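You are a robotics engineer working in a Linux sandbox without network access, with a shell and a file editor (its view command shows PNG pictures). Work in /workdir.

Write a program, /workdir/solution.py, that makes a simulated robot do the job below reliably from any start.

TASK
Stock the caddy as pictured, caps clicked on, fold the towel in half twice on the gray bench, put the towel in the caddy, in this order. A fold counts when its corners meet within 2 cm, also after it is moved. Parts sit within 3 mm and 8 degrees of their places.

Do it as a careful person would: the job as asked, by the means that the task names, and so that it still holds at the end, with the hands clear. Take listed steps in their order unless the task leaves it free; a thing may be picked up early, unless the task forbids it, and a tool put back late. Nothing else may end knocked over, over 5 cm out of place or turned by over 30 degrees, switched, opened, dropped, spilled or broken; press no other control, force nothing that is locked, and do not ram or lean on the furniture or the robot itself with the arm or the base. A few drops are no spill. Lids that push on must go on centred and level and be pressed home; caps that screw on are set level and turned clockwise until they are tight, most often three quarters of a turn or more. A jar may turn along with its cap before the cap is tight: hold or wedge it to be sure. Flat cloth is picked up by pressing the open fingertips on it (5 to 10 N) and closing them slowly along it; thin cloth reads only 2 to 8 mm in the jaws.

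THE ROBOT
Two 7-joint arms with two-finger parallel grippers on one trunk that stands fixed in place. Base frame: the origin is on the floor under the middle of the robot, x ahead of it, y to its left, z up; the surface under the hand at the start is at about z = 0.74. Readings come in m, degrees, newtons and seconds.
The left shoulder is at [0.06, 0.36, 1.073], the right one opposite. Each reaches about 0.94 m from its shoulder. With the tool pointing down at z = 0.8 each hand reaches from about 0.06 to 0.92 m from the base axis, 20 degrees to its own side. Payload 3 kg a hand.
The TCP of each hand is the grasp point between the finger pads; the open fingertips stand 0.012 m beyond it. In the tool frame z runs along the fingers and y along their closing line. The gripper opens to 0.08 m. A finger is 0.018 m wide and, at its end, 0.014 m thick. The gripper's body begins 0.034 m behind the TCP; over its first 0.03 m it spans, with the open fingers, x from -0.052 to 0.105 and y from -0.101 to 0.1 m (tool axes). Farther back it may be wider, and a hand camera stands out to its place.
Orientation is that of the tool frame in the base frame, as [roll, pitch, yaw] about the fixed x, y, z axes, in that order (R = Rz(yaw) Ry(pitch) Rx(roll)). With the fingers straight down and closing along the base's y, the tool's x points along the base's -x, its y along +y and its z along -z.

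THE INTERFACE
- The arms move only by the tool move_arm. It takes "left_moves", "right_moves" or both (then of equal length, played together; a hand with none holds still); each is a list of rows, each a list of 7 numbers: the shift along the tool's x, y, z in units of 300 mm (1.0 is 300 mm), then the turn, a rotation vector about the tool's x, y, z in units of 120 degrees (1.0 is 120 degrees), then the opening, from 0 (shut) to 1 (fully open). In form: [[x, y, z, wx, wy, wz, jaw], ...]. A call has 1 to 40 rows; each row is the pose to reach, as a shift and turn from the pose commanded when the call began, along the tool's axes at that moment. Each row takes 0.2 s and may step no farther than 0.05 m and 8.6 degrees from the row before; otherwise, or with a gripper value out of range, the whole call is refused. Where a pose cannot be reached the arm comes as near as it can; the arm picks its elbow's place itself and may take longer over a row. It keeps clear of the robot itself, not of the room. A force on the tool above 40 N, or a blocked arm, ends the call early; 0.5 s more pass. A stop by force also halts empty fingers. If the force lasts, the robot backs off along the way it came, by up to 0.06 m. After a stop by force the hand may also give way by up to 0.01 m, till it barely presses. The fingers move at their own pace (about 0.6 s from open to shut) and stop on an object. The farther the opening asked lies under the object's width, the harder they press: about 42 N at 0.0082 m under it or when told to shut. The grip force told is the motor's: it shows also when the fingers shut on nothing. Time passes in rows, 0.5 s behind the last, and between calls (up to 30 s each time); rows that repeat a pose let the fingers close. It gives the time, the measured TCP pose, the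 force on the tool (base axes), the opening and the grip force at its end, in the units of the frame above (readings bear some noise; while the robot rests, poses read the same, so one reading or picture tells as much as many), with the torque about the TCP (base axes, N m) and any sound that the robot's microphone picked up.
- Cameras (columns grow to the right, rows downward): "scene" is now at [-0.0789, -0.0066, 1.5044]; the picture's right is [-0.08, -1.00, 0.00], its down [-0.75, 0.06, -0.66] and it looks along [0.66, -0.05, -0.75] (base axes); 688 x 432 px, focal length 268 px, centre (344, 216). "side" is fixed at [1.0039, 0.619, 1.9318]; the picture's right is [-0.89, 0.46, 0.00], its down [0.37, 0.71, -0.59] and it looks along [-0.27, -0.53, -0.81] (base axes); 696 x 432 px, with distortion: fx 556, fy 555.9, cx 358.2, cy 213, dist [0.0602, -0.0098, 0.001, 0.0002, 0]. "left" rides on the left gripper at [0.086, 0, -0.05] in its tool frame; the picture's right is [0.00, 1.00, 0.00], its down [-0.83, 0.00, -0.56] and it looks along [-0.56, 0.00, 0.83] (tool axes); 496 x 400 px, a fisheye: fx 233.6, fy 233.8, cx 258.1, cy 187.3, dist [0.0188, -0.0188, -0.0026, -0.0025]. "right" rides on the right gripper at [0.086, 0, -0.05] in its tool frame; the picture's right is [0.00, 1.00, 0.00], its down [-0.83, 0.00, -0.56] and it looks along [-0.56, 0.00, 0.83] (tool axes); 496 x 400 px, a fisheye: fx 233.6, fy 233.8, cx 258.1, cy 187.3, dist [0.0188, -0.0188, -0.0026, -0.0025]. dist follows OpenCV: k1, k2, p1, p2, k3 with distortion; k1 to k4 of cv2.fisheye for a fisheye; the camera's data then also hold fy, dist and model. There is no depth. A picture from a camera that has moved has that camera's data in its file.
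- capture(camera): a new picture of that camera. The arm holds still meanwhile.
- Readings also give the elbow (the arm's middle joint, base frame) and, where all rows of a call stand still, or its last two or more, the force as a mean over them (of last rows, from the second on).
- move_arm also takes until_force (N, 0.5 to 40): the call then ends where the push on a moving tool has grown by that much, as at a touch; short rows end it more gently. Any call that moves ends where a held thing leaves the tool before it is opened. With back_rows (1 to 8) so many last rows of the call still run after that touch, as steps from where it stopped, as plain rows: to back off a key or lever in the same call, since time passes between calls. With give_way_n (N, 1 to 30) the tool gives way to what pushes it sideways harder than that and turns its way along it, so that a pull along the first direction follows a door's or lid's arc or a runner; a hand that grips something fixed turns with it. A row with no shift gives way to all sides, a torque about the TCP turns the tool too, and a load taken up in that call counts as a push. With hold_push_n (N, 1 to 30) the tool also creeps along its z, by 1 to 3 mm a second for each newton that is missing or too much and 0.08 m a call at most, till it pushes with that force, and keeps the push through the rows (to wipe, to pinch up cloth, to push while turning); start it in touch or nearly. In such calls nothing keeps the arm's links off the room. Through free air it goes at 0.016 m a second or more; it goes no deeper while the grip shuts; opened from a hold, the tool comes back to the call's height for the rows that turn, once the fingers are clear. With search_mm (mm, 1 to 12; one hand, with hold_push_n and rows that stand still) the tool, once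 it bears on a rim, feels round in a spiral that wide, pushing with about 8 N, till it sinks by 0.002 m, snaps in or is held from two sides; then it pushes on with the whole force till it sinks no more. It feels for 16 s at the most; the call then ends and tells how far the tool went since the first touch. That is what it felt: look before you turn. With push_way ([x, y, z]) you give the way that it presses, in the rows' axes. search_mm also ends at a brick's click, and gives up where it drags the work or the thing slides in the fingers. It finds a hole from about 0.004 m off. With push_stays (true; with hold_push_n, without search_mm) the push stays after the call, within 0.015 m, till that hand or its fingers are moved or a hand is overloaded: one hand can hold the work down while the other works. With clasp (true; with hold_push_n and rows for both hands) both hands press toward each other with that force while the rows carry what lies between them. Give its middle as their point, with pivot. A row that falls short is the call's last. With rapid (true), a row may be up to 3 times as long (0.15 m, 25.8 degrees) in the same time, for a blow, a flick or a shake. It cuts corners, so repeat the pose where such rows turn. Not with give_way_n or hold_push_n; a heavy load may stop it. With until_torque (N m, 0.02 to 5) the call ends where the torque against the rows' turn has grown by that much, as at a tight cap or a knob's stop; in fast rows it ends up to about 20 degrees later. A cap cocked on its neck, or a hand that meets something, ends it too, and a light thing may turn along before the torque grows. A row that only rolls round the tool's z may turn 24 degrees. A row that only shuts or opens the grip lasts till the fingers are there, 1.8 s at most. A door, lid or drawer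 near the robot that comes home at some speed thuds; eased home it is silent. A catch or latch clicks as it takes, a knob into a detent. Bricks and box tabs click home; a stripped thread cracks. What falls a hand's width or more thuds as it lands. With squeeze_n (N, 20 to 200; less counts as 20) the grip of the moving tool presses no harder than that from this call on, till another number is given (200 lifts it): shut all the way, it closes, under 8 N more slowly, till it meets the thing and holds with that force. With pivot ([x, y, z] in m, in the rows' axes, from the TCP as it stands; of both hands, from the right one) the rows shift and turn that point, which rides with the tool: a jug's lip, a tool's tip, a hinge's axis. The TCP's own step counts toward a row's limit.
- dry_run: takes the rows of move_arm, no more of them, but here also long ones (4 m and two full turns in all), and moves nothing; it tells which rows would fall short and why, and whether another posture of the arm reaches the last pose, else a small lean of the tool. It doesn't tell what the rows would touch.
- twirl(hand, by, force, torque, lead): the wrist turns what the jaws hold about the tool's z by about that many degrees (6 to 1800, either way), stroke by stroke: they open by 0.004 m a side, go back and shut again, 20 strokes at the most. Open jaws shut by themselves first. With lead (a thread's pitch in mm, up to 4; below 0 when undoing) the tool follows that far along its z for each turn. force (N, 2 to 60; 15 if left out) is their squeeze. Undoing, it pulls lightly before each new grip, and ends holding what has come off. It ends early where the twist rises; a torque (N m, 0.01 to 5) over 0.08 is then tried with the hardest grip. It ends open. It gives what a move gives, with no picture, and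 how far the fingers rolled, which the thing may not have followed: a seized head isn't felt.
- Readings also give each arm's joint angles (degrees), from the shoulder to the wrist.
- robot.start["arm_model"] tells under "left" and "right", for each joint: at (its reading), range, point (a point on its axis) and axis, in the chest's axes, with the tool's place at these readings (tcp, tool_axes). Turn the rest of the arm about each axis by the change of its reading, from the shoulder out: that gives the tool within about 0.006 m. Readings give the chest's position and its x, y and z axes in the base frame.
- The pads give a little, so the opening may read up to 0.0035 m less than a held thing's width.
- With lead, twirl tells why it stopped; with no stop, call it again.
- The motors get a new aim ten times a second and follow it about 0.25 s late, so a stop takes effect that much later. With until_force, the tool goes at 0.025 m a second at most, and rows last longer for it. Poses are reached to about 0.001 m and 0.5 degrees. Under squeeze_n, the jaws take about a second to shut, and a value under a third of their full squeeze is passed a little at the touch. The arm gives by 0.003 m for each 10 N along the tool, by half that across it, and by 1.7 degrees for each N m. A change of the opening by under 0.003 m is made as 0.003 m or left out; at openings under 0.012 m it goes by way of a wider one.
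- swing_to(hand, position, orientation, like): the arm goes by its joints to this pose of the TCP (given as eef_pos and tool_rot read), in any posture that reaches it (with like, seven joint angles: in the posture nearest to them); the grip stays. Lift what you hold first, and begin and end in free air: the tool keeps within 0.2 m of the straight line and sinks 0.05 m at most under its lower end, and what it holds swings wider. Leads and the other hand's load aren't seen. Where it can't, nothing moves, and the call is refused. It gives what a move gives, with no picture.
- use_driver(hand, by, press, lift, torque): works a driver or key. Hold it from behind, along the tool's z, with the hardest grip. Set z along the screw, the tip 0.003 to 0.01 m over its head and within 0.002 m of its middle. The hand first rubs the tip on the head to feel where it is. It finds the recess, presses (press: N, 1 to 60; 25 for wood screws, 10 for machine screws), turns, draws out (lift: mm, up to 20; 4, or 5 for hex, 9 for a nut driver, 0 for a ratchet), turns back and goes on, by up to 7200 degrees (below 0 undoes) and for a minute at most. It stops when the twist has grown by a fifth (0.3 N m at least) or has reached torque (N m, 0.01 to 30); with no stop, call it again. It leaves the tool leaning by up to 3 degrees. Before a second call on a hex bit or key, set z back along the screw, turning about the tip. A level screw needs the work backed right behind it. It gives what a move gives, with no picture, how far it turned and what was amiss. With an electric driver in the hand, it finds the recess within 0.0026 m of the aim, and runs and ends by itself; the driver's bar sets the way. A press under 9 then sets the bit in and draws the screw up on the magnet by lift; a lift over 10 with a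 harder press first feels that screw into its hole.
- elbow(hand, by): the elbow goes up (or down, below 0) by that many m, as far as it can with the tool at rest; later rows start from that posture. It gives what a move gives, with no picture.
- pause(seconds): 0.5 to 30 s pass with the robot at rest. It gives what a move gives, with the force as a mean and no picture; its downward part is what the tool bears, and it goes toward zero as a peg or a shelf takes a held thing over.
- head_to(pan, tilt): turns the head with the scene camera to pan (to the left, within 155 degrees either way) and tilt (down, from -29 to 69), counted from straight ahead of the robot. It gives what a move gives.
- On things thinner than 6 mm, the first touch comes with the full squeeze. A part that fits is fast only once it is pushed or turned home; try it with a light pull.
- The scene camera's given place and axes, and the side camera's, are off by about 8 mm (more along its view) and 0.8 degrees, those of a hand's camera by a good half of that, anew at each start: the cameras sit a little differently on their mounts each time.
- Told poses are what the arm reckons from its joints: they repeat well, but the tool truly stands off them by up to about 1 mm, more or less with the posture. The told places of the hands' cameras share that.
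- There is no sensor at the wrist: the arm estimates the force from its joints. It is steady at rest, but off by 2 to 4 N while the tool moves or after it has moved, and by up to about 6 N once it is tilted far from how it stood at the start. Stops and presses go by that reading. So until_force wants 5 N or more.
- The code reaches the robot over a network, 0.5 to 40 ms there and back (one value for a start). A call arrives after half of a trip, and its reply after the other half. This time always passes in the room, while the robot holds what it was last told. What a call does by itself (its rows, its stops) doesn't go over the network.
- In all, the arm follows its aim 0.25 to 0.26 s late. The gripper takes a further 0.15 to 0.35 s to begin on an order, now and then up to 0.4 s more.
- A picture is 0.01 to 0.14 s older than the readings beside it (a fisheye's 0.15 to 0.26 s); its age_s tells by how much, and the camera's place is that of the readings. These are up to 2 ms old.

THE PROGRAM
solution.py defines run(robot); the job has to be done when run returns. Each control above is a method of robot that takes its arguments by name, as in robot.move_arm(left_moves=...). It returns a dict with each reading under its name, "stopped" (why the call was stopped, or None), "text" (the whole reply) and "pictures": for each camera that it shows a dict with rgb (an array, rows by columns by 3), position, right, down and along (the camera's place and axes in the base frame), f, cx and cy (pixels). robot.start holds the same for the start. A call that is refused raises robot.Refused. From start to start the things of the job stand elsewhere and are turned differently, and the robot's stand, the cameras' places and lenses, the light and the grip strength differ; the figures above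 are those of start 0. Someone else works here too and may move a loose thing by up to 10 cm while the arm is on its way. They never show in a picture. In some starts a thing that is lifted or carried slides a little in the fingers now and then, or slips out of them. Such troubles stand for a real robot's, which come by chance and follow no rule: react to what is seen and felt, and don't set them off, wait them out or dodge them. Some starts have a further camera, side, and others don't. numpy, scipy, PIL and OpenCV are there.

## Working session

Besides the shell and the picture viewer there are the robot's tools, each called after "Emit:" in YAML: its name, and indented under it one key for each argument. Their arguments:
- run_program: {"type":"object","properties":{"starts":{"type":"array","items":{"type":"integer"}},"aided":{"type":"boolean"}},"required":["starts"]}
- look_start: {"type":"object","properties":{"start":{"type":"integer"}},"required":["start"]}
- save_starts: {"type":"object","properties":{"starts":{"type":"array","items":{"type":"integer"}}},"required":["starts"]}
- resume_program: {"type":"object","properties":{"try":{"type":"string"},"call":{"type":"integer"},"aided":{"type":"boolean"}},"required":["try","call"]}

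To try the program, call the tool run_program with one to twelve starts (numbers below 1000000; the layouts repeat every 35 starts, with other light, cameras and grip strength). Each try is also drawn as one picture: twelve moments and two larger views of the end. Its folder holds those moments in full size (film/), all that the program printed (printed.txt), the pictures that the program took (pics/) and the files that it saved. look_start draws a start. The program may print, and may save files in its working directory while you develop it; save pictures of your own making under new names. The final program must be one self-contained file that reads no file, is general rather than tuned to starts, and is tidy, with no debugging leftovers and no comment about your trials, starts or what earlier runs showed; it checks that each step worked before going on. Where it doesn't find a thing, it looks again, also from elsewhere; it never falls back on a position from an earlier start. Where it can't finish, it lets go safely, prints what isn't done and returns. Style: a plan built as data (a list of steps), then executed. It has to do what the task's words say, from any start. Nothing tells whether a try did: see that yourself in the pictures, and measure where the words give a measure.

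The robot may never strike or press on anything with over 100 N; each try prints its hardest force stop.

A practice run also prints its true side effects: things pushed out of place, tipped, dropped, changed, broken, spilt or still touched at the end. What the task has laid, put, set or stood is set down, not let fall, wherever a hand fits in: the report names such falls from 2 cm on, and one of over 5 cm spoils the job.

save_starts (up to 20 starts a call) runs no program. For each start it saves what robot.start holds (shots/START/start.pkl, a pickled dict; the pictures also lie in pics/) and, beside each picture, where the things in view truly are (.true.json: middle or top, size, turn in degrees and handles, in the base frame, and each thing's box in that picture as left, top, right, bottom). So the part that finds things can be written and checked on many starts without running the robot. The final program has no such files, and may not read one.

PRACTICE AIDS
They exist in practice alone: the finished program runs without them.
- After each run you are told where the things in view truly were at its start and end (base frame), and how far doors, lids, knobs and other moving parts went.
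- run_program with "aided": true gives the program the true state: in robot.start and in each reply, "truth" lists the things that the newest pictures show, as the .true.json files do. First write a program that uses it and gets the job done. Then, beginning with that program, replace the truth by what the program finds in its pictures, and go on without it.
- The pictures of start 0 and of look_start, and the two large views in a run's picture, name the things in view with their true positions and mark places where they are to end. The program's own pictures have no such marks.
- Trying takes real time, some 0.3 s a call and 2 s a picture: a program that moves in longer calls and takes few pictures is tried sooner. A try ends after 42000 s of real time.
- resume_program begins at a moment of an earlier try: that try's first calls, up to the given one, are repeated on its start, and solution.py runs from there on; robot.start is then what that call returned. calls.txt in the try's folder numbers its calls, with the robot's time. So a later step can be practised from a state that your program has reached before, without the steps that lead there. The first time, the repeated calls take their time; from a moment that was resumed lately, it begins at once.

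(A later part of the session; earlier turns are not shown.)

```bash
cd /workdir && sed -n 155,209p src/b_camera.py; sed -n 1,32p src/c_shapes.py
```

```text
        normals = along[:, ::-1] * [-1, 1]
        offset, sure = self.edges(colour, rim, normals, 3)
        free = (sure > 0.5) & (lookup(self.map("clear"), rim + 5 * normals) > 0.9)
        return (rim + normals * offset[:, None])[free], normals[free]


# ---------------------------------------------------------------- the hand cameras' mounts

# Edges of the open finger pads in the tool frame, and the ways that lead off the pads.
PAD_EDGES = np.array([(0.009, s * y, z) for s in (-1, 1) for y, z in
                      [(0.0494, z) for z in np.linspace(-0.005, 0.005, 9)] +
                      [(y, 0.008) for y in np.linspace(0.0425, 0.047, 6)]])
PAD_WAYS = np.array([way for s in (-1, 1) for way in [s * Y] * 9 + [Z] * 6])


def calibrate(views):
    """The error of a hand camera's mount, from its own open fingers and the flat towel's rim in several views."""
    fingers = views[0].corrected(np.zeros(6))
    fingers.rgb = np.mean([v.rgb / v.rgb.mean() / 2 for v in views], 0)
    fingers.maps = {"pad": -np.log(fingers.rgb.mean(2) + 0.02)}
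    pads, ways = apply(fingers.tool, PAD_EDGES), PAD_WAYS @ fingers.tool[:3, :3].T
    shifts = np.mgrid[-12:12.1, -12:12.1, -25:25.1].reshape(3, -1).T / 1000
    seen = pads - (shifts @ fingers.axes)[:, None]
    contrast = np.clip(fingers.sample("pad", seen - 0.001 * ways) - fingers.sample("pad", seen + 0.001 * ways), -1, 0.8)
    mount = np.r_[shifts[np.argmax(contrast.sum(1))], 0, 0, 0]
    rims = [(v, *v.outline("orange")) for v in views]
    rims = [rim for rim in rims if len(rim[1]) > 50]

    def on_bench(mount, out=0.0):
        return [v.corrected(mount).on_plane(px + out * n, BENCH + 0.002)[:, :2] for v, px, n in rims]

    for limit in (0.012, 0.005, 0.003):
        view = fingers.corrected(mount)
        pixels = view.project(pads)
        normals = unit(view.project(pads + 0.001 * ways) - pixels)
        offset, sure = view.edges("pad", pixels, normals, 4, covered=True)
        marks = pixels + normals * offset[:, None]
        places = on_bench(mount)
        across = [unit(ndimage.gaussian_filter1d(p, 3, 0, order=1)[:, ::-1] + 1e-12) * [1, -1] for p in places]
        scales = [abs(np.sum((q - p) * a, 1)) for p, q, a in zip(places, on_bench(mount, 1.0), across)]
        pairs = []
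        for i, j in itertools.permutations(range(len(rims)), 2):
            gap, k = spatial.cKDTree(places[j]).query(places[i])
            alike = np.nonzero((gap < limit) & (np.sum(across[i] * across[j][k], 1) > 0.9))[0][::3]
            pairs.append((i, j, alike, k[alike]))

        def errors(mount):
            now = on_bench(mount)
            rim = [np.sum((now[i][a] - now[j][b]) * across[j][b], 1) / np.hypot(scales[i][a], scales[j][b])
                   for i, j, a, b in pairs]
            own = np.sum((fingers.corrected(mount).project(pads) - marks) * normals, 1) * sure
            return np.concatenate(rim + [np.tile(own, 20), mount / 0.01])

        mount = optimize.least_squares(errors, mount, loss="soft_l1", f_scale=0.5, x_scale=0.001).x
    return mount


# ---------------------------------------------------------------- shapes

def subdivided(line, step):
    line = np.asarray(line, float)
    return np.vstack([np.linspace(a, b, int(np.ceil(norm(b - a) / step)), endpoint=False)
                      for a, b in zip(line, line[1:])] + [line[-1]])


def circle(diameter, sides=32):
    return np.array([heading(a)[:2] for a in np.linspace(0, 360, sides + 1)]) * diameter / 2


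def rectangle(x, y):
    return np.array([(1, -1), (1, 1), (-1, 1), (-1, -1), (1, -1)]) * [x / 2, y / 2]


class Shape:
    """Short pieces of edge, each with the normals of the faces that meet there, and a cloud of surface points."""

    def __init__(self, starts, ends, first, second, outward, cloud):
        self.middles, self.pieces = (starts + ends) / 2, ends - starts
        self.first, self.second, self.outward, self.cloud = first, second, outward, cloud
        self.creases = np.zeros(len(starts), bool)

    def hollowed(self, diameter, z):
        """Adds the mouth of a hollow in the lower end, and makes the sharp edges count within the outline, too."""
        ring = np.insert(circle(diameter, 24), 2, z, 1)
        middles, below = (ring[1:] + ring[:-1]) / 2, np.tile(-Z, (24, 1))
        self.creases = np.r_[np.sum(self.first * self.second, 1) < 0.5, np.ones(24, bool)]
        self.middles, self.pieces = np.vstack([self.middles, middles]), np.vstack([self.pieces, np.diff(ring, axis=0)])
```

```bash
cd /workdir && cat src/f_stock.py
```

```text
# ---------------------------------------------------------------- looking around

# Where each hand looks, from the towel's middle: (ahead, to the left), yaw, tilt, distance.
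GOODS_TOUR = [((-0.04, 0.31), 0, 10, 0.29), ((-0.04, 0.31), -90, 10, 0.29), ((-0.04, 0.29), -175, 15, 0.29),
              ((-0.06, 0.12), -170, 0, 0.23), ((0.0, 0.1), -85, 20, 0.24), ((-0.08, 0.14), 0, 0, 0.23)]
CADDY_TOUR = [((-0.04, -0.03), 0, 10, 0.29), ((-0.02, -0.03), 90, 10, 0.29), ((0.0, -0.05), 175, 15, 0.29),
              ((-0.08, -0.25), 170, 0, 0.23), ((0.0, -0.25), 85, 20, 0.24), ((-0.08, -0.25), 0, 0, 0.23)]
FLAT = (0.006, 0.006, 0.0002, 0.2, 0.2, 6)
SLID = (0.006, 0.006, 0.0002, 0.2, 0.2, 0.01)
SURE = 5


class Lookout:
    """Finds things with the cameras and takes the hands about above them."""

    def __init__(self, robot):
        self.body = Body(robot)
        self.scene = Scene(self.body.arms)
        self.held = None

    def go(self, goals, jaw=None):
        paths = [[self.body.tcp(hand), *self.body.route(hand, goal, 0)] for hand, goal in goals.items()]
        self.body.travel(goals, max(self.scene.headroom(path, self.held) for path in paths), jaw)

    def parking(self, hand):
        return pose((0.38, 0.5 * SIDE[hand], 1.05), down(-60 * SIDE[hand]))

    def park(self, hand):
        """Takes the empty hand aside, and its arm into a plain posture."""
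        if not self.body.is_at(hand, self.parking(hand)):
            self.go({hand: self.parking(hand)}, OPEN)
        if self.body.twist(hand) > 15:
            self.body.unwind(hand, self.parking(hand))

    def make_way(self, hand):
        """Parks the other hand, and this one, too, if it is empty and its arm has wound itself up."""
        self.park(OTHER[hand])
        if not self.held and self.body.twist(hand) > 90:
            self.park(hand)

    def tour(self, tours):
        """The hands' views from each of their stations."""
        views = {hand: [] for hand in tours}
        for stations in zip(*tours.values()):
            self.go({hand: self.scene.viewpoint(hand, self.scene.middle + (*offset, 0), *how)
                     for hand, (offset, *how) in zip(tours, stations)}, OPEN)
            for hand in tours:
                views[hand].append(self.body.look(hand))
        return views

    def look_at(self, hand, target, yaw, tilt=0, distance=0.2):
        self.make_way(hand)
        self.go({hand: self.scene.viewpoint(hand, target, yaw, tilt, distance)}, None if self.held else OPEN)
        return self.body.look(hand)

    def find_towel(self):
        """Finds the towel, about which the work lies, with the head's camera."""
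        robot = self.body.robot
        for pan, tilt in (None, None), (0, 45), (-25, 45), (25, 45), (0, 60):
            if pan is not None:
                self.body.travel({hand: self.parking(hand) for hand in HANDS}, 1.0)
                robot.head_to(pan=pan, tilt=tilt)
            view = View(robot.capture(camera="scene")["pictures"]["scene"])
            grid = np.mgrid[0.1:1.1:0.01, -0.8:0.8:0.01, BENCH:1].transpose(1, 2, 3, 0)[:, :, 0]
            orange = view.sample("orange", grid)
            votes = 2 * ndimage.uniform_filter(orange, 32) - ndimage.uniform_filter(orange, 42)
            if votes.max() > 0.9:
                self.scene.middle = grid.reshape(-1, 3)[votes.argmax()]
                self.scene.towel.place = pose(self.scene.middle + 0.001 * Z, UPRIGHT)
                return
        raise Trouble("the towel is not in sight")

    def survey(self):
        """Sights the hand cameras in and finds everything."""
        for hand in HANDS:
            if self.body.twist(hand) > 45:
                self.park(hand)
        views = self.tour({"left": GOODS_TOUR, "right": CADDY_TOUR})
        for hand in HANDS:
            if not self.body.mount[hand].any():
                self.body.mount[hand] = calibrate(views[hand])
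                views[hand] = [view.corrected(self.body.mount[hand]) for view in views[hand]]
        scene = self.scene
        self.find_flat(scene.towel, views["left"][3:] + views["right"][:3], scene.middle, 0.12)
        self.find_leaflet(views["left"][3:] + views["right"][:3])
        self.find_flat(scene.board, views["left"][:3], scene.middle + 0.32 * Y, 0.14)
        self.find_flat(scene.tub, views["left"][:3], scene.middle + (0.15, 0.48, 0), 0.18)
        if not self.find_flat(scene.caddy, [self.unhidden(v) for v in views["right"][3:]], scene.middle - 0.33 * Y, 0.12):
            self.find_caddy()
        scene.move_caddy(scene.caddy.place)
        loose = [thing for thing in scene.goods if thing.seat is None]
        for thing in loose:
            thing.place = None
        self.find_loose(loose, views["left"], (-0.23, 0.0), (0.27, 0.62))
        self.find_loose([thing for thing in loose if thing.place is None], views["right"], (-0.23, -0.55), (0.27, 0.1))
        for thing in loose:
            if thing.place is not None and (thing.kind is CAP or (thing.kind is BOTTLE and tilt_of(thing.place) < 5)):
                thing.doubt = 180

    def find_flat(self, thing, views, near, span):
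        fits = [hunt(thing.kind, thing.colour, views, near, span)]
        if thing.place is not None:
            fits.append(refine(thing.kind.shape, thing.colour, views, thing.place, FLAT, reaches=(9, 5, 3, 2)))
        place, share = max(fits, key=lambda fit: fit[1])
        if share > thing.kind.sure:
            thing.place = place
        return share > thing.kind.sure

    def find_leaflet(self, views):
        """Finds the line of the leaflet's foot, then its ends."""
        place = hunt(LEAFLET, "white", views, self.scene.middle + 0.305 * X, 0.065)[0]
        shifts = np.outer(np.arange(-0.15, 0.15, 0.004), place[:3, 1])
        place = shifted(place, shifts[contrast(LEAFLET.shape, "white", views, place, shifts, 0.005).argmax()])
        place, share = refine(LEAFLET.shape, "white", views, place, FLAT)
        if share > LEAFLET.sure:
            self.scene.leaflet.place = place

    def find_caddy(self):
        near = self.scene.middle - 0.33 * Y if self.scene.caddy.place is None else self.scene.caddy.place[:3, 3]
        views = []
        for yaw in 90, 0, 160:
            views.append(self.unhidden(self.look_at("right", near - 0.05 * X, yaw, 10, 0.28)))
            if len(views) > 1 and self.find_flat(self.scene.caddy, views, near, 0.14):
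                return self.scene.move_caddy(self.scene.caddy.place)
        raise Trouble("the caddy is not in sight")

    def follow_caddy(self, view):
        """Takes down a small shift of the caddy; tells whether the view shows it about where it was."""
        place, share = refine(CADDY.shape, "white", [self.unhidden(view)], self.scene.caddy.place, FLAT, reaches=(8, 5, 3, 2))
        if share > CADDY.sure:
            self.scene.move_caddy(place)
        return share > CADDY.sure

    def unhidden(self, view, but=None):
        """The view without what is held and what stands in the caddy."""
        if self.held:
            view = view.without(apply(view.tool @ inverse(self.held.grasp), self.held.thing.kind.shape.cloud))
        for thing in self.scene.goods:
            if thing.seat is not None and thing is not but:
                view = view.without(thing.cloud())
        return view

    def find_loose(self, things, views, low, high):
        """Looks for the things between two corners, counted from the towel's middle."""
        scene, fits = self.scene, {}
        for thing in things:
            kind, colour = thing.kind, thing.colour
            if colour not in fits:
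                spots = blobs(colour, views, scene.middle[:2] + low, scene.middle[:2] + high, 0.03 if kind is CAP else 0.05)
                fits[colour] = [hunt(kind, colour, views, spot, 0.032 if kind is BOTTLE else 0.016,
                                     (0.001, max(scene.ground(spot), BOARD_TOP) - BENCH)) for spot in spots]
            taken = [t.place[:3, 3] for t in scene.goods if t.place is not None and t is not thing]
            free = [(place, share) for place, share in fits[colour]
                    if share > kind.sure and all(norm((place[:3, 3] - p)[:2]) > 0.015 for p in taken)
                    and any(view.sample(colour, apply(place, 0.6 * kind.shape.cloud)).mean() > 0.1 for view in views)]
            if free:
                self.note(thing, max(free, key=lambda fit: fit[1])[0], views)

    def note(self, thing, place, views):
        """Takes down a loose thing's place, with the way that a cap opens or a label faces."""
        place = refine(thing.kind.shape, thing.colour, views, self.scene.settled(thing.kind, place), FLAT, reaches=(3, 2))[0]
        thing.place, thing.doubt = self.scene.settled(thing.kind, place), 0
        if thing.kind is CAP:
            place, evidence = hollow_end_down(thing.place, views)
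            thing.place, thing.doubt = self.scene.settled(CAP, place), 180 * (evidence < 0.6)
        if thing.kind is BOTTLE and tilt_of(thing.place) < 5:
            thing.place, thing.doubt = label_forward(thing.place, thing.colour, views)

    def look_around(self, thing, hand):
        """Finds a thing anew near where it was, from two sides, or three while its label or hollow is unseen."""
        near, views = thing.place[:3, 3], []
        corner = (near - self.scene.middle)[:2]
        facing = bearing(-self.body.tcp(hand)[:3, 0])
        yaws = bearing(near - self.body.arms[hand].base) + np.array([-55, 55, -150 * SIDE[hand]])
        for yaw in sorted(yaws[:2], key=lambda yaw: abs(wrap(yaw - facing))) + [yaws[2]]:
            views.append(self.unhidden(self.look_at(hand, near, yaw, -15 if thing.kind is BOTTLE else -5, 0.2)))
            if len(views) > 1:
                thing.place = None
                self.find_loose([thing], views, corner - 0.13, corner + 0.13)
                if thing.place is not None and thing.doubt <= SURE:
                    return
        if thing.place is None:
            raise Trouble(f"the {thing.name} is not where it was")
        thing.doubt *= thing.doubt > 2 * SURE


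# ---------------------------------------------------------------- stocking the caddy

CAP_ON_NECK = 0.0405
SQUEEZE = {BOTTLE: 30, BLOCK: 30, CAP: 200}
PLAY = {BOTTLE: 0.0024, BLOCK: 0.0014, CAP: 0.002}
PROBES = [(0, 0), (1, 0), (-1, 0), (0, 1), (0, -1), (1.5, 1), (-1.5, -1), (1.5, -1), (-1.5, 1)]
MEETING = np.array([0.45, 0.0, 1.0])
STILL = (0.001, 0.001, 0.0002, 0.2, 0.2, 0.5)


class Stocker(Lookout):
    """Brings the goods to their seats, by way of a free spot where one grip will not do."""

    def seat_of(self, thing, bottle):
        """Where the thing belongs, in the base frame."""
        if bottle:
            return pose(bottle.place[:3, 3] + CAP_ON_NECK * Z, UPRIGHT)
        spot = (*POCKETS[thing.colour], BAY[2] + thing.kind.lift(UPRIGHT))
        return self.scene.caddy.place @ pose(spot, turn(Z, 180 if thing.kind is BOTTLE else 90))

    def stock(self, name, on=None):
        thing, bottle = self.scene.named(name), on and self.scene.named(on)
        for moves in range(8):
            if thing.place is None:
                raise Trouble(f"the {name} is not in sight")
            if thing.seat is not None and (self.press_cap(thing) if bottle else self.check_seat(thing)):
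                return
            if thing.doubt > SURE:
                self.look_around(thing, self.scene.nearer_hand(thing.place[:3, 3]))
            carry, finish = self.next_carry(thing, bottle, bold=moves > 0)
            if self.pick(carry):
                finish(carry)
        raise Trouble(f"the {name} cannot be brought to its seat")

    def next_carry(self, thing, bottle, bold):
        """The next move toward the seat and its second half; if bold, an awkward grip comes before a mere change of spot."""
        scene, seat = self.scene, self.seat_of(thing, bottle)
        turns = {BOTTLE: [0], BLOCK: [0, 180], CAP: ROUND}[thing.kind]
        if thing.doubt <= SURE:
            carry = scene.plan(thing, ["right"], lambda spin: [seat @ spun(Z, a - spin * (len(turns) > 2)) for a in turns], 15)
            if carry:
                return carry, lambda carry: self.insert(carry, bottle)
        if thing.kind is CAP and tilt_of(thing.place) > 125:
            for awkward, hand in itertools.product((False, True), HANDS):
                carry = scene.plan(thing, [hand], lambda spin: [thing.place], awkward=awkward)
                if carry:
                    return carry, self.turn_over
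        others = [t for t in scene.goods if t is not thing and t.seat is None and t.place is not None]
        others = [t for t in others if norm(t.place[:3, 3] - thing.place[:3, 3]) < 0.13]
        others.sort(key=lambda t: norm(t.place[:3, 3] - thing.place[:3, 3]))
        ways = [(thing, 0, False)] + [(thing, 0, True)] * bold + [(thing, 90, False), (thing, 0, True), (thing, 90, True)]
        ways += [(t, lean, awkward) for awkward in (False, True) for t in others for lean in (0, 90, 180)]
        for mover, lean, awkward in ways:
            leans = [side + off for side in {lean, wrap(-lean)} for off in ((0, -7, 7, -14, 14) if mover.kind is CAP else (0,))]
            for spots in filter(len, scene.free_spots(mover, ready=mover is thing and lean == 0)):
                carry = scene.plan(mover, HANDS, scene.stage(mover, spots, leans), awkward=awkward)
                if carry:
                    return carry, self.set_down
        raise Trouble(f"no grip is free on the {thing.name}")

    def pick(self, carry):
        """Takes the thing, unless a last look shows it elsewhere than planned."""
        body, thing, hand = self.body, carry.thing, carry.hand
        self.make_way(hand)
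        self.scene.shunned[hand].append(thing.place @ carry.reach)
        self.go({hand: backed(thing.place @ carry.reach, 0.1)}, carry.opening)
        self.scene.shunned[hand].pop()
        unturned = thing.kind is BOTTLE and tilt_of(thing.place) < 5
        place, share = refine(thing.kind.shape, thing.colour, [body.look(hand)], thing.place, SLID if unturned else FLAT)
        if share < 0.7 * thing.kind.sure or norm(place[:3, 3] - thing.place[:3, 3]) > 0.005:
            self.look_around(thing, hand)
            return False
        tool = place @ carry.reach
        body.move({hand: backed(tool, 0.065)})
        if body.move({hand: tool}, until_force=9) or norm(body.tcp(hand)[:3, 3] - tool[:3, 3]) > 0.003:
            body.move({hand: backed(tool, 0.1)})
            raise Trouble(f"something is in the way to the {thing.name}")
        body.move({hand: tool}, jaw=0, rows=3, squeeze_n=SQUEEZE[thing.kind])
        self.held = carry
        thing.taken_from.append(place[:3, 3])
        self.check_grip()
        body.shift([hand], 0.02 * Z, step=0.01)
        self.check_grip()
        return True

    def check_grip(self):
        if abs(self.body.width(self.held.hand) + 0.001 - self.held.width) > 0.004:
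            raise Trouble(f"the {self.held.thing.name} is not in the grip")

    def bring(self, aim):
        """Carries the held thing to the pose that aim() gives for its grip; returns the view from there."""
        for _ in range(4):
            try:
                self.go({self.held.hand: aim()})
                return self.look_at_grip()
            except Trouble:
                self.look_at_grip()
        raise Trouble(f"the {self.held.thing.name} cannot be carried there")

    def look_at_grip(self):
        """A view that tells whether the held thing has slid in the fingers."""
        carry, thing = self.held, self.held.thing
        view = self.body.look(carry.hand)
        self.check_grip()
        guess = view.tool @ inverse(carry.grasp)
        place, gain = in_fingers(thing.kind.shape, view, guess)
        slid = (place[:3, 3] - guess[:3, 3]) @ view.tool[:3, :3]
        if gain > (0.15 if thing.kind is BOTTLE else 0.05):
            askew = abs(slid[0]) > 0.004 or angle_between(place, guess) > 6
            guess = place if askew else shifted(guess, slid[2] * view.tool[:3, 2])
        if thing.kind is BOTTLE and tilt_of(guess) < 20:
            guess = guess @ spun(Z, label_turn(guess, view) or 0)
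        carry.grasp = inverse(guess) @ view.tool
        return view

    def let_go(self):
        carry, hand = self.held, self.held.hand
        carry.thing.place = self.body.tcp(hand) @ inverse(carry.grasp)
        self.body.move({hand: self.body.tcp(hand)}, jaw=carry.width + 0.01)
        self.held = None
        self.body.shift([hand], 0.07 * Z, step=0.015)

    def set_down(self, carry):
        """Sets the held thing down at the carry's goal without pressing it, and finds it there."""
        body, hand, thing = self.body, carry.hand, carry.thing
        planned = carry.goal @ carry.grasp

        def aim(above):
            tool = planned
            if thing.kind is not CAP and tilt_of(carry.goal) < 10:
                lean = np.cross((tool @ inverse(carry.grasp))[:3, 2], Z) @ tool[:3, 1]
                tool = tool @ spun(Y, np.degrees(lean))
            lowest = min(apply(tool @ inverse(carry.grasp), thing.kind.shape.cloud)[:, 2].min(),
                         corners_of(hand_parts(0, carry.opening), tool)[:, 2].min())
            return shifted(tool, (self.scene.ground(carry.goal[:3, 3]) + above - lowest) * Z)

        self.bring(lambda: aim(0.03))
        body.move({hand: aim(0.01)}, step=0.01)
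        body.move({hand: aim(0.002)}, step=0.002, until_force=5)
        self.let_go()
        self.look_around(thing, hand)

    def turn_over(self, carry):
        """Passes the held cap to the other hand, which takes it crosswise from its closed end and sets it down."""
        body, scene, cap, giver = self.body, self.scene, carry.thing, carry.hand
        taker = OTHER[giver]
        giving, taking = (turn(Y, roll) @ down(90 * SIDE[hand], 90) for hand, roll in ((giver, -45), (taker, -135)))

        def offer():
            return pose(MEETING, giving @ turn(Y, -np.degrees(np.arctan2(carry.grasp[2, 0], carry.grasp[2, 2]))))

        def take(short):
            return backed(pose((body.tcp(giver) @ inverse(carry.grasp))[:3, 3], taking), short)

        self.bring(offer)
        self.go({giver: offer()})
        self.go({taker: take(0.1)}, carry.width + 0.022)
        self.look_at_grip()
        body.move({taker: take(0.04)})
        if body.move({taker: take(0.007)}, until_force=9):
            body.move({taker: take(0.1)})
            raise Trouble(f"the {cap.name} cannot be passed on")
        body.move({taker: body.tcp(taker)}, jaw=0, rows=3, squeeze_n=SQUEEZE[CAP])
        if abs(body.width(taker) + 0.001 - carry.width) > 0.004:
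            body.move({taker: body.tcp(taker)}, jaw=carry.width + 0.022)
            body.move({taker: take(0.1)})
            raise Trouble(f"the {cap.name} cannot be passed on")
        body.move({giver: body.tcp(giver)}, jaw=carry.width + 0.02)
        body.move({giver: backed(body.tcp(giver), 0.1)}, step=0.02)
        grasp = pose(0.007 * Z, down())
        self.held = carry = Carry(cap, taker, grasp, grasp, carry.width, carry.width + 0.01, None)
        self.make_way(taker)
        for spots in filter(len, scene.free_spots(cap, ready=True)):
            goals = np.array(scene.stage(cap, spots, [0])(0))
            cost = scene.cost_of(taker, goals @ grasp, carry.width, [cap])[0]
            if np.isfinite(cost.min()):
                carry.goal = goals[cost.argmin()]
                return self.set_down(carry)
        raise Trouble(f"no spot is free for the {cap.name}")

    def aside(self):
        """A free spot for the held thing, in reach of the hand that holds it."""
        hard, soft = self.scene.free_spots(self.held.thing, ready=self.held.hand == "right")
        return next((spot for spot in hard if norm((spot - self.body.arms[self.held.hand].base)[:2]) < 0.76), soft[0])

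    def insert(self, carry, bottle):
        """Sets the held thing into its pocket or onto its bottle."""
        body, scene, thing, hand = self.body, self.scene, carry.thing, carry.hand
        depth = 0.012 if bottle else POCKET_DEPTH
        turn_in_seat = inverse(self.seat_of(thing, bottle)) @ carry.goal

        def aim(above):
            return shifted(self.seat_of(thing, bottle) @ turn_in_seat @ carry.grasp, above * Z)

        def over_caddy():
            return aim(0.04) if bottle else shifted(aim(0.1), 0.04 * scene.caddy.place[:3, 0])

        if not self.follow_caddy(self.bring(over_caddy)):
            self.find_caddy()
            self.bring(over_caddy)
        for _ in range(2):
            if not np.isfinite(scene.cost_of(hand, aim(0)[None], carry.width, [thing, bottle])[0][0]):
                break
            body.move({hand: [aim(body.tcp(hand)[2, 3] - aim(0)[2, 3]), aim(depth + 0.015)]})
            view = self.look_at_grip()
            if bottle:
                bottle.place = refine(BOTTLE.shape, bottle.colour, [self.unhidden(view, bottle)], bottle.place, STILL)[0]
            else:
                scene.move_caddy(refine(CADDY.shape, "white", [self.unhidden(view)], scene.caddy.place, STILL)[0])
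            body.clicked = False
            if self.feel_in(aim(0), depth):
                if bottle and not body.clicked:
                    body.move({hand: body.tcp(hand)}, rows=8, hold_push_n=28, push_way=(-body.tcp(hand)[2, :3]).tolist())
                self.let_go()
                thing.seat = inverse(scene.caddy.place) @ self.seat_of(thing, bottle)
                return scene.move_caddy(scene.caddy.place)
        raise Trouble(f"the {thing.name} does not go in")

    def feel_in(self, home, depth):
        """Lowers the held thing gently toward home, and round about it where it meets the rim; tells whether it sank."""
        body, hand = self.body, self.held.hand
        ahead = level(home[:3, 0]) * PLAY[self.held.thing.kind]
        clear = []
        for x, y in PROBES:
            tool = shifted(home, x * ahead + y * np.cross(Z, ahead))
            if body.move({hand: clear + [shifted(tool, (depth + 0.003) * Z)]}, step=0.01, until_force=15):
                break
            body.move({hand: shifted(tool, -0.003 * Z)}, step=0.002, until_force=6)
            if 0.004 < body.tcp(hand)[2, 3] - home[2, 3] < depth - 0.005:
                body.move({hand: body.tcp(hand)}, rows=8, hold_push_n=12, push_way=(-tool[2, :3]).tolist())
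            self.check_grip()
            if body.tcp(hand)[2, 3] - home[2, 3] < depth - 0.008:
                return True
            clear = [shifted(tool, (depth + 0.002) * Z)]
        body.shift([hand], 0.015 * Z, step=0.005)
        return False

    def check_seat(self, thing):
        """Looks from the side whether the thing stands in its pocket; a bottle whose label faces off is loose again."""
        scene, side = self.scene, -np.sign(POCKETS[thing.colour][1] - 0.06)
        for yaw, tilt in (80 * side, -10), (0, 0), (130 * side, -10):
            view = self.look_at("right", thing.place[:3, 3], yaw, tilt, 0.2)
            self.follow_caddy(view)
            view = self.unhidden(view, thing)
            place, share = refine(thing.kind.shape, thing.colour, [view], thing.place, SLID)
            if share > 0.7 * thing.kind.sure and norm(place[:3, 3] - thing.place[:3, 3]) < 0.004:
                off = (thing.kind is BOTTLE and label_turn(place, view)) or 0
                if abs(off) > 5.5:
                    thing.place, thing.seat = scene.caddy.place @ thing.seat @ spun(Z, off), None
                return abs(off) <= 5.5
        thing.seat = None
        raise Trouble(f"the {thing.name} is not in its seat")

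    def press_cap(self, cap):
        """Presses the cap with both fingertips unless it has been heard to click."""
        body = self.body
        top = pose(cap.place[:3, 3] + 0.02 * Z, body.tcp("right")[:3, :3])
        for _ in range(2):
            if body.clicked:
                break
            self.go({"right": shifted(top, 0.015 * Z)}, 0.013)
            body.move({"right": shifted(top, -0.004 * Z)}, until_force=6)
            body.move({"right": body.tcp("right")}, rows=10, hold_push_n=30)
            body.shift(["right"], 0.04 * Z, step=0.01)
        if not body.clicked:
            cap.seat = None
            raise Trouble(f"the {cap.name} does not click")
        return True

    def free_hands(self):
        """Lets go of what is held at a free spot, and raises the hands."""
        body = self.body
        if self.held and body.width(self.held.hand) > 0.008:
            hand = self.held.hand
            body.shift([hand], 0.03 * Z, step=0.01)
            above = pose(self.aside() + 0.13 * Z, body.tcp(hand)[:3, :3])
            body.move({hand: body.route(hand, above, 0.96)})
            body.shift([hand], -0.115 * Z, until_force=5)
            self.let_go()
        self.held = None
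        for hand in HANDS * 2:
            body.rise(hand, 0.93)

    def look_again(self):
        if self.scene.middle is not None:
            self.survey()
```

```bash
cd /workdir && cat src/g_cloth.py src/h_plan.py
```

```text
# ---------------------------------------------------------------- the towel

SHEET, STRIP, PACKET = (0.342, 0.342), (0.346, 0.166), (0.172, 0.168)
HOLD = 0.136
ONE_LAYER, TWO_LAYERS = 0.0012, 0.003


class Outline:
    """The towel from above; its corners are the near right, far right, far left and near left one along a way."""

    def __init__(self, rim, way):
        angle = cv2.minAreaRect(rim[:, :2].astype(np.float32))[2]
        along = heading(bearing(way) + wrap(angle - bearing(way), 90))
        diagonals = [a * along + b * right_of(along) for a, b in ((-1, 1), (1, 1), (1, -1), (-1, -1))]
        self.rim, self.along = rim, along
        self.corners = np.array([rim[np.argsort(rim @ diagonal)[-3:]].mean(0) for diagonal in diagonals])
        self.middle = self.corners.mean(0)
        self.sides = np.roll(self.corners, -1, 0) - self.corners
        self.spine = level(self.sides[1] - self.sides[3])

    def off(self, points):
        """How far each point lies from the outline's straight sides."""
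        return abs(np.max([(points - corner) @ right_of(unit(side)) for corner, side in zip(self.corners, self.sides)], 0))

    def misfit(self, size):
        """How far the towel is from a rectangle of that length and width."""
        return max(abs(norm(self.sides) - np.tile(size, 2)).max(), np.percentile(self.off(self.rim), 98))

    def fits(self, size):
        return self.misfit(size) < 0.028


def over(point, z, camera, lean=(0, 0, 0)):
    """Fingers down over a point, the camera toward one side, the wrist leaning by lean (degrees, as a vector)."""
    return pose(at_height(point, z), turn(np.cross(Z, lean), 1) @ down(bearing(-camera)))


def right_of(way):
    return np.cross(way, Z)


def by_hand(pairs):
    return {hand: [pair[hand] for pair in pairs] for hand in pairs[0]}


def on_spine(middle, z, along, lean=0):
    """Both hands on the line of the first fold, the left one ahead, their wrists leaning to its left."""
    return {hand: over(middle + SIDE[hand] * HOLD * along, z, SIDE[hand] * along, -lean * right_of(along)) for hand in HANDS}


def swinging(sheet, middle, along, share):
    """The hands on their way with the hanging towel, from over where it lay to where laying begins."""
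    way = heading(bearing(sheet.spine) + share * (bearing(along) - bearing(sheet.spine)))
    point = sheet.middle + share * (middle + 0.11 * right_of(along) - sheet.middle)
    return on_spine(point, 0.935 - 0.01 * share, way, 35 * share ** 2)


def laying(middle, along, share):
    """The hands on their way as they draw the hanging towel out into a strip with that middle."""
    sunk = min(share / 0.81, 1)
    return on_spine(middle + (0.11 - 0.19 * share) * right_of(along), 0.925 - 0.15 * sunk, along, 35 - 20 * sunk)


def across_strip(edge, z, along, lean=0, apart=0.0, left_higher=0.0):
    """Both hands across the strip from a point of its open edge, their wrists leaning along it."""
    out = right_of(along)
    return {"right": over(edge - (0.024 - apart) * out, z, out, lean * along),
            "left": over(edge - (0.121 + apart) * out - 0.0075 * along, z + left_higher, -out, lean * along - 18 * out)}


def second_fold(near, far):
    """The hands' poses, stage by stage, for laying the strip's open far corner on the near one."""
    along = level(far - near)
    start, end = far - 0.047 * along, near + 0.052 * along + 0.007 * right_of(along)
    return {
        "hover": [across_strip(far - 0.05 * along, 0.9, along, 3, apart=0.05)],
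        "descend": [across_strip(far - 0.0195 * along, z, along, 3, apart) for z, apart in ((0.84, 0.015), (0.77, 0))],
        "carry": [across_strip(start + (end - start) * (1 - np.cos(np.pi * s)) / 2,
                               0.755 + 0.017 * s + 0.35 * norm(end - start) * np.sin(np.pi * s), along, -10 * s)
                  for s in np.linspace(0, 1, 17)[1:]],
        "open": [across_strip(end - 0.025 * s * along, 0.772, along, 10 * s - 10) for s in np.linspace(0, 1, 7)],
        "sweep": [across_strip(end - (0.025 + 0.05 * s) * along, 0.772 - 0.008 * min(2 * s, 1), along,
                               left_higher=0.01 * min(2 * s, 1)) for s in np.linspace(0, 1, 8)[1:]],
        "leave": [across_strip(end + ahead * along, z, along, apart=apart)
                  for ahead, z, apart in ((-0.075, 0.78, 0), (-0.04, 0.8, 0), (0.03, 0.84, 0.01), (0.12, 0.9, 0.05))]}


class Folder(Stocker):
    """Folds the towel and lays it in the caddy."""

    def __init__(self, robot):
        super().__init__(robot)
        self.cloth = None

    def see_towel(self, height=0.002):
        """Takes the towel's outline from two sides, at about that height over the bench."""
        near, way = (self.scene.middle, X) if self.cloth is None else (self.cloth.middle, self.cloth.along)
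        for yaws in (45, 135), (0, 90, 170):
            views = [self.unhidden(self.look_at("right", at_height(near, BENCH), yaw, 22, 0.3)) for yaw in yaws]
            rim = np.vstack([view.on_plane(view.outline("orange")[0], BENCH + height) for view in views])
            if len(rim) > 200:
                self.cloth = Outline(rim, way)
                if norm((self.cloth.middle - near)[:2]) < 0.05:
                    return self.cloth
                near = self.cloth.middle
        raise Trouble("the towel is not in sight")

    def expect(self, middle, along):
        self.cloth.middle, self.cloth.along = middle, along

    def approach(self, goals, jaw, slack):
        """Brings the hands over the towel and makes sure that it still lies where it was seen, within the slack."""
        self.go(goals, jaw)
        view = self.unhidden(self.body.look("right"))
        rim = view.on_plane(view.outline("orange")[0], self.cloth.middle[2])
        if len(rim) < 20 or np.percentile(self.cloth.off(rim[norm(rim - view.eye) < 0.3]), 80) > slack:
            raise Trouble("the towel is not where it was")

    def run(self, pairs, step):
        """Takes the hands through the poses; where an arm falls a little short, they go on with the next."""
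        while pairs:
            stopped = self.body.move(by_hand(pairs), step=step)
            gaps = [max(norm((self.body.tcp(hand) - goal)[:3, 3]) for hand, goal in pair.items()) for pair in pairs]
            if stopped or min(gaps) > 0.035:
                raise Trouble(stopped or "the hands fall short")
            pairs = pairs[np.argmin(gaps) + 1:]

    def touch_down(self, hand):
        """Lowers the fingertips onto the towel; a touch that is felt too high up has to be felt again."""
        for _ in range(4):
            tool = self.body.tcp(hand)
            if not self.body.move({hand: shifted(tool, (BENCH + 0.002 - tool[2, 3]) * Z)}, step=0.002, until_force=5):
                break
            tip = self.body.tcp(hand)[:3, 3]
            if tip[2] - self.scene.ground(tip) < 0.0195 or tool[2, 3] - tip[2] < 0.002:
                return
        raise Trouble(f"the {hand} hand does not feel the towel")

    def pinch(self, hands, force, drift=np.zeros(3)):
        """Shuts the fingers slowly along the cloth; with a drift, one finger stays put and the other comes that way."""
        body = self.body
        opening = body.jaw[hands[0]]
        jaws = [*np.linspace(opening, 0.012, 12)[1:], 0, 0, 0, 0]
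        ways = [drift * (opening - max(jaw, 0.003)) / 2 for jaw in [opening] + jaws[:-1]]
        paths = {hand: [shifted(body.tcp(hand), way) for way in ways] for hand in hands}
        if body.play(paths, jaws, hold_push_n=force, squeeze_n=200):
            body.move({hand: pose(at_height(path[-1][:3, 3], body.tcp(hand)[2, 3]), path[-1][:3, :3])
                       for hand, path in paths.items()}, jaw=0, rows=4, hold_push_n=force)

    def check_pinch(self, hands, least):
        if min(self.body.width(hand) for hand in hands) < least:
            raise Trouble("the towel is not in the grip")

    def press(self, hand, tool, force, jaw, rows):
        """Presses the fingertips on the towel, straight under the tool's pose."""
        self.make_way(hand)
        self.go({hand: tool}, jaw)
        self.touch_down(hand)
        self.body.move({hand: self.body.tcp(hand)}, rows=rows, hold_push_n=force)

    def slide(self, start, goal, angle, jaw, stances):
        """Slides the towel under the fingertips from a point to the goal, and turns it by the angle.

        Each stance is a hand, and by how many degrees its wrist may lean toward the shoulder."""
        body, scene, options = self.body, self.scene, []
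        for hand, lean in stances:
            inward = level(body.arms[hand].base - start)
            paths = np.array([[over(start + (goal - start) * s, BENCH + 0.018, heading(yaw + angle * s), lean * inward)
                               for s in np.linspace(0, 1, 5)] for yaw in range(0, 360, 10)])
            room, q = scene.room(hand, paths.reshape(-1, 4, 4))
            whole = abs(np.diff(q[:, 6].reshape(-1, 5))).max(1) < 2
            gap = gap_to(hand_parts(0, OPEN)[3:], paths.reshape(-1, 4, 4), scene.obstacles())
            ease = np.minimum(room, 1500 * gap).reshape(-1, 5).min(1) - 100 * ~whole - lean / 2
            options.append((ease.max(), hand, paths[ease.argmax()]))
        _, hand, path = max(options, key=lambda option: option[0])
        self.press(hand, shifted(path[0], 0.03 * Z), 5.5, jaw, 3)
        body.move({hand: shifted(path[-1], (body.tcp(hand) - path[-1])[2, 3] * Z)},
                  rows=max(10, abs(angle) / 5), step=0.01, hold_push_n=5.5)
        body.shift([hand], 0.07 * Z, step=0.015)

    def slide_packet(self, goal, angle):
        self.slide(self.cloth.middle, goal, angle, OPEN, [("right", 0)])
        self.expect(goal, turn(Z, angle) @ self.cloth.along)

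    def spread(self):
        """Draws the towel out by its corners till it lies flat, about where it lay at first."""
        diagonals = np.array([(-1, -1, 0), (1, -1, 0), (1, 1, 0), (-1, 1, 0)])
        for slack in np.linspace(0.007, 0.018, 9):
            sheet = self.see_towel()
            ways = (self.scene.middle + diagonals * SHEET[0] / 2 - sheet.corners) * (1, 1, 0)
            flat = norm(sheet.sides).min() > SHEET[0] - slack and sheet.misfit(SHEET) < 0.009 + slack
            if flat and norm(ways).max() < 0.05 and ways[:, 0].max() < 0.03:
                return sheet
            corner = np.argmax(np.sum(ways * diagonals, 1))
            start = sheet.corners[corner] + 0.045 * level(sheet.middle - sheet.corners[corner])
            self.slide(start, start + ways[corner] + 0.003 * diagonals[corner], 0, 0, itertools.product(HANDS, (0, 20)))
        raise Trouble("the towel does not lie flat")

    def strip_place(self):
        """Where the strip is best laid, and along which way, for both folds to be in reach and clear of everything."""
        scene, sheet = self.scene, self.cloth
        options = [(scene.middle + (x, y, 0), heading(angle)) for angle in range(-5, 36, 5)
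                   for x in np.arange(-0.07, 0.041, 0.01) for y in np.arange(-0.02, 0.101, 0.02)]
        points = scene.obstacles()
        feet, tall = spatial.cKDTree(points[:, :2]), points[:, 2] > BOARD_TOP + 0.002

        def first_fold(middle, along):
            return [swinging(sheet, middle, along, share) for share in (0.75, 1)] + [laying(middle, along, 1.15)]

        def can_fold_again(edge, along):
            stages = second_fold(edge - 0.175 * along, edge + 0.175 * along)
            return self.body.could_follow(by_hand(stages["hover"] + stages["descend"] + stages["carry"][1::2]
                                                  + stages["sweep"][-1:] + stages["leave"]))

        pairs, costs = [], []
        for middle, along in options:
            out = right_of(along)
            pairs += first_fold(middle, along) + [across_strip(middle + 0.083 * out + ahead * along, 0.76, along, lean)
                                                  for ahead, lean in ((0.16, 3), (-0.12, -10), (-0.205, 0))]
            swept = np.array([middle + a * along + b * out for a in (-0.175, 0.175) for b in (-0.085, 0.085, 0.125)])
            overhang = scene.middle[0] - 0.2 - swept[:2, 0]
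            costs.append(ramp(feet.query(swept[:, :2])[0].min(), 0.035, 0.01) + 5 * (scene.ground(swept).max() > BENCH + 0.005)
                         + ramp(overhang[0], 0, 0.04) + 5 * ramp(overhang[1], -0.02, 0) + abs(bearing(along) - 5) / 40)
        for hand, tools in by_hand(pairs).items():
            room = scene.room(hand, np.array(tools))[0].reshape(len(options), -1).min(1)
            gap, low_gap = (gap_to(hand_parts(0, 0.075), np.array(tools), points[part]).reshape(len(options), -1).min(1)
                            for part in (tall, ~tall))
            costs = costs + (2 * ramp(room, 20, 0) ** 2 + np.maximum(-room, 0) / 5 + 10 * ramp(gap, 0.025, 0) ** 2
                             + 5 * ramp(low_gap, 0.012, 0.004))
        for errors in [(0, 0, 0), (-0.012, -0.012, 0), (0.008, -0.012, 0)], [(0, 0, 0)]:
            for middle, along in (options[i] for i in np.argsort(costs)[:50]):
                if (all(can_fold_again(middle + 0.083 * right_of(along) + error, along) for error in errors) and self.body.could_follow(
                        by_hand([on_spine(sheet.middle, BENCH + 0.015, sheet.spine)] + first_fold(middle, along)))):
                    return middle, along
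        return options[np.argmin(costs)]

    def fold_once(self):
        """Lifts the towel by its middle line, so that it hangs in half, and draws it out into a strip."""
        if self.cloth is not None and self.cloth.fits(STRIP):
            return
        sheet = self.spread()
        for hand in HANDS:
            self.park(hand)
        middle, along = self.strip_place()
        self.approach(on_spine(sheet.middle, BENCH + 0.1, sheet.spine), 0.045, 0.015)
        self.run([on_spine(sheet.middle, BENCH + 0.022, sheet.spine)], 0.02)
        for hand in HANDS:
            self.touch_down(hand)
        self.pinch(HANDS, 6)
        self.check_pinch(HANDS, ONE_LAYER)
        self.run([swinging(sheet, middle, along, 0)], 0.02)
        self.check_pinch(HANDS, ONE_LAYER)
        self.run([swinging(sheet, middle, along, s) for s in np.linspace(0, 1, 9)[1:]], 0.02)
        self.expect(middle, along)
        self.run([laying(middle, along, s) for s in np.linspace(0, 1, 13)[1:]], 0.025)
        self.body.play(by_hand([laying(middle, along, s) for s in np.linspace(1, 1.16, 7)[1:]]), np.linspace(0, OPEN, 7)[1:])
        self.run([on_spine(middle - 0.12 * right_of(along), 0.855, along)], 0.02)
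        if not self.see_towel(0.004).fits(STRIP):
            raise Trouble("the towel is not folded in half")

    def fold_again(self):
        """Pinches up the strip's far end with both hands and lays it on the near end."""
        body, strip = self.body, self.cloth
        if strip.fits(PACKET):
            return
        if not strip.fits(STRIP):
            raise Trouble("the towel does not lie folded in half")
        near, far = strip.corners[:2]
        along, stages = level(far - near), second_fold(near, far)
        for hand in HANDS:
            self.park(hand)
        self.approach(stages["hover"][0], 0.058, 0.02)
        self.run(stages["descend"], 0.03)
        self.note_('=before')
        for hand in HANDS:
            self.touch_down(hand)
        self.pinch(HANDS, 10, -along)
        self.note_('pinch')
        self.check_pinch(HANDS, TWO_LAYERS)
        self.run(stages["carry"], 0.02)
        self.expect(near + 0.085 * (along - right_of(along)), along)
        self.note_('held')
        body.play(by_hand(stages["open"]), [*np.linspace(0, 0.05, 7)[1:], 0.05])
        self.note_('open')
        body.play(by_hand(stages["sweep"]), [0.05] * len(stages["sweep"]))
        self.run(stages["leave"], 0.03)
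        self.note_('swept')
        if not self.see_towel(0.007).fits(PACKET):
            raise Trouble("the towel is not folded in four")

    def smooth(self):
        """Strokes the top layer out toward the open corner, and presses that flat."""
        corner, along = self.cloth.corners[0], self.cloth.along
        out = right_of(along)
        self.make_way("right")
        self.go({"right": over(corner + 0.11 * along - 0.025 * out, BENCH + 0.045, out)}, 0)
        for z in 0.762, 0.7595:
            self.run([{"right": over(corner + ahead * along - 0.025 * out, height, out)}
                      for ahead, height in ((0.11, 0.785), (0.1, z), (0.0, z), (0.0, 0.785))], 0.012)
            self.note_('iron')
        self.press("right", over(corner + 0.01 * along - 0.016 * out, BENCH + 0.045, out), 10, 0, 5)
        self.body.shift(["right"], 0.06 * Z, step=0.02)
        self.note_('flap')

    def bay(self):
        """The middle of the caddy's bay, and the caddy's way ahead and to the right."""
        ahead = level(self.scene.caddy.place[:3, 0])
        return apply(self.scene.caddy.place, BAY), ahead, right_of(ahead)

    def in_bay(self):
        return np.all(abs(apply(inverse(self.scene.caddy.place), self.cloth.corners) - BAY)[:, :2] < BAY_SIZE / 2)

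    def line_up(self):
        """Slides the folded towel next to the caddy, with its closed corner ahead."""
        self.find_caddy()
        bay, _, inward = self.bay()
        for attempt in range(3):
            goal = bay - 0.26 * inward
            angle = 60 - (bearing(self.cloth.corners[2] - self.cloth.middle) - bearing(inward) + 60) % 360
            if norm((self.cloth.middle - goal)[:2]) < 0.02 and abs(angle) < 12:
                return
            self.slide_packet(goal, angle)
            self.see_towel(0.006)
            self.note_('slid')
        raise Trouble("the towel does not slide to the caddy")

    def draw_in(self):
        """Draws the folded towel by its closed corner over the caddy's rim."""
        body, rim = self.body, self.cloth.rim
        bay, ahead, inward = self.bay()
        if norm((self.cloth.middle - bay)[:2]) < 0.05:
            return
        depth = (rim - bay) @ inward
        chord = (rim[abs(depth - depth.max() + 0.02) < 0.004] - bay) @ ahead
        line = bay + ahead * (chord.min() + chord.max()) / 2
        grip = line + (np.sort(depth)[-3] - 0.008) * inward
        self.approach({"right": over(grip, BENCH + 0.08, inward)}, OPEN, 0.04)
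        self.run([{"right": over(grip, BENCH + 0.035, inward)}], 0.02)
        self.touch_down("right")
        self.pinch(["right"], 5)
        self.check_pinch(["right"], ONE_LAYER)
        self.note_('grip')
        last = bay + 0.08 * inward + 0.04 * ahead
        path = [(grip + 0.015 * inward, 0.795, 0), (line - 0.03 * inward, 0.795, 10),
                (0.4 * (line - 0.03 * inward) + 0.6 * last, 0.795, 20)]
        path = [stage for stage in path if (stage[0] - grip) @ inward > 0] + [(last, 0.772, 20)]
        self.run([{"right": over(point, z, turn(Z, yaw) @ inward, 15 * turn(Z, yaw) @ inward)} for point, z, yaw in path], 0.012)
        self.note_('in')
        body.move({"right": body.tcp("right")}, jaw=0.06, rows=4)
        body.move({"right": over(last, 0.86, turn(Z, 20) @ inward)}, step=0.015)
        self.expect(bay, turn(Z, 20) @ self.cloth.along)
        self.see_towel(0.014)
        self.note_('rel')
        if norm((self.cloth.middle - bay)[:2]) > 0.05:
            raise Trouble("the towel has not come along")

    def square_up(self):
        """Turns and slides the towel till it lies flat within the bay."""
        bay, ahead, _ = self.bay()
        self.slide_packet(bay, wrap(bearing(ahead) - bearing(self.cloth.along) - 15, 90) + 15)
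        self.see_towel(0.012)
        self.note_('END')
        if not (self.cloth.fits(PACKET) and self.in_bay()):
            raise Trouble("the towel does not lie folded in the bay")

    def free_hands(self):
        """Lays down any cloth in the fingers, too."""
        body = self.body
        hands = [hand for hand in HANDS if self.cloth is not None and body.jaw[hand] < 0.01]
        if hands:
            body.shift(hands, Z * min(BENCH + 0.04 - min(body.tcp(hand)[2, 3] for hand in hands), 0), step=0.01)
            body.shift(hands, np.zeros(3), jaw=0.058, rows=4)
        super().free_hands()

    def look_again(self):
        if self.cloth is None:
            super().look_again()
        else:
            self.see_towel(0.005)

    def note_(self, tag):
        pass


# ---------------------------------------------------------------- the job

PLAN = [
    ("find the work", Folder.find_towel),
    ("look the bench over", Folder.survey),
    ("stock the polish bottle", Folder.stock, "polish bottle"),
    ("stock the cleaner bottle", Folder.stock, "cleaner bottle"),
    ("cap the polish bottle", Folder.stock, "first cap", "polish bottle"),
    ("cap the cleaner bottle", Folder.stock, "second cap", "cleaner bottle"),
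    ("stock the red block", Folder.stock, "red block"),
    ("stock the blue block", Folder.stock, "blue block"),
    ("fold the towel in half", Folder.fold_once),
    ("fold it in half again", Folder.fold_again),
    ("stroke it flat", Folder.smooth),
    ("slide it next to the caddy", Folder.line_up),
    ("draw it into the caddy", Folder.draw_in),
    ("lay it flat in the bay", Folder.square_up),
]
TRIES = 4


def carry_out(worker, what, step, *arguments):
    """Tries a step, each time after the first with free hands and a new look; tells whether it is done."""
    for attempt in range(TRIES):
        try:
            if attempt:
                worker.free_hands()
                worker.look_again()
            step(worker, *arguments)
            return True
        except (Trouble, worker.body.robot.Refused) as trouble:
            print(f"{what}: {trouble}")
    return False


def run(robot):
    worker = Folder(robot)
    undone = list(itertools.dropwhile(lambda step: carry_out(worker, *step), PLAN))
    worker.free_hands()
    print("Not done: " + ", ".join(step[0] for step in undone) if undone else "Done.")
```

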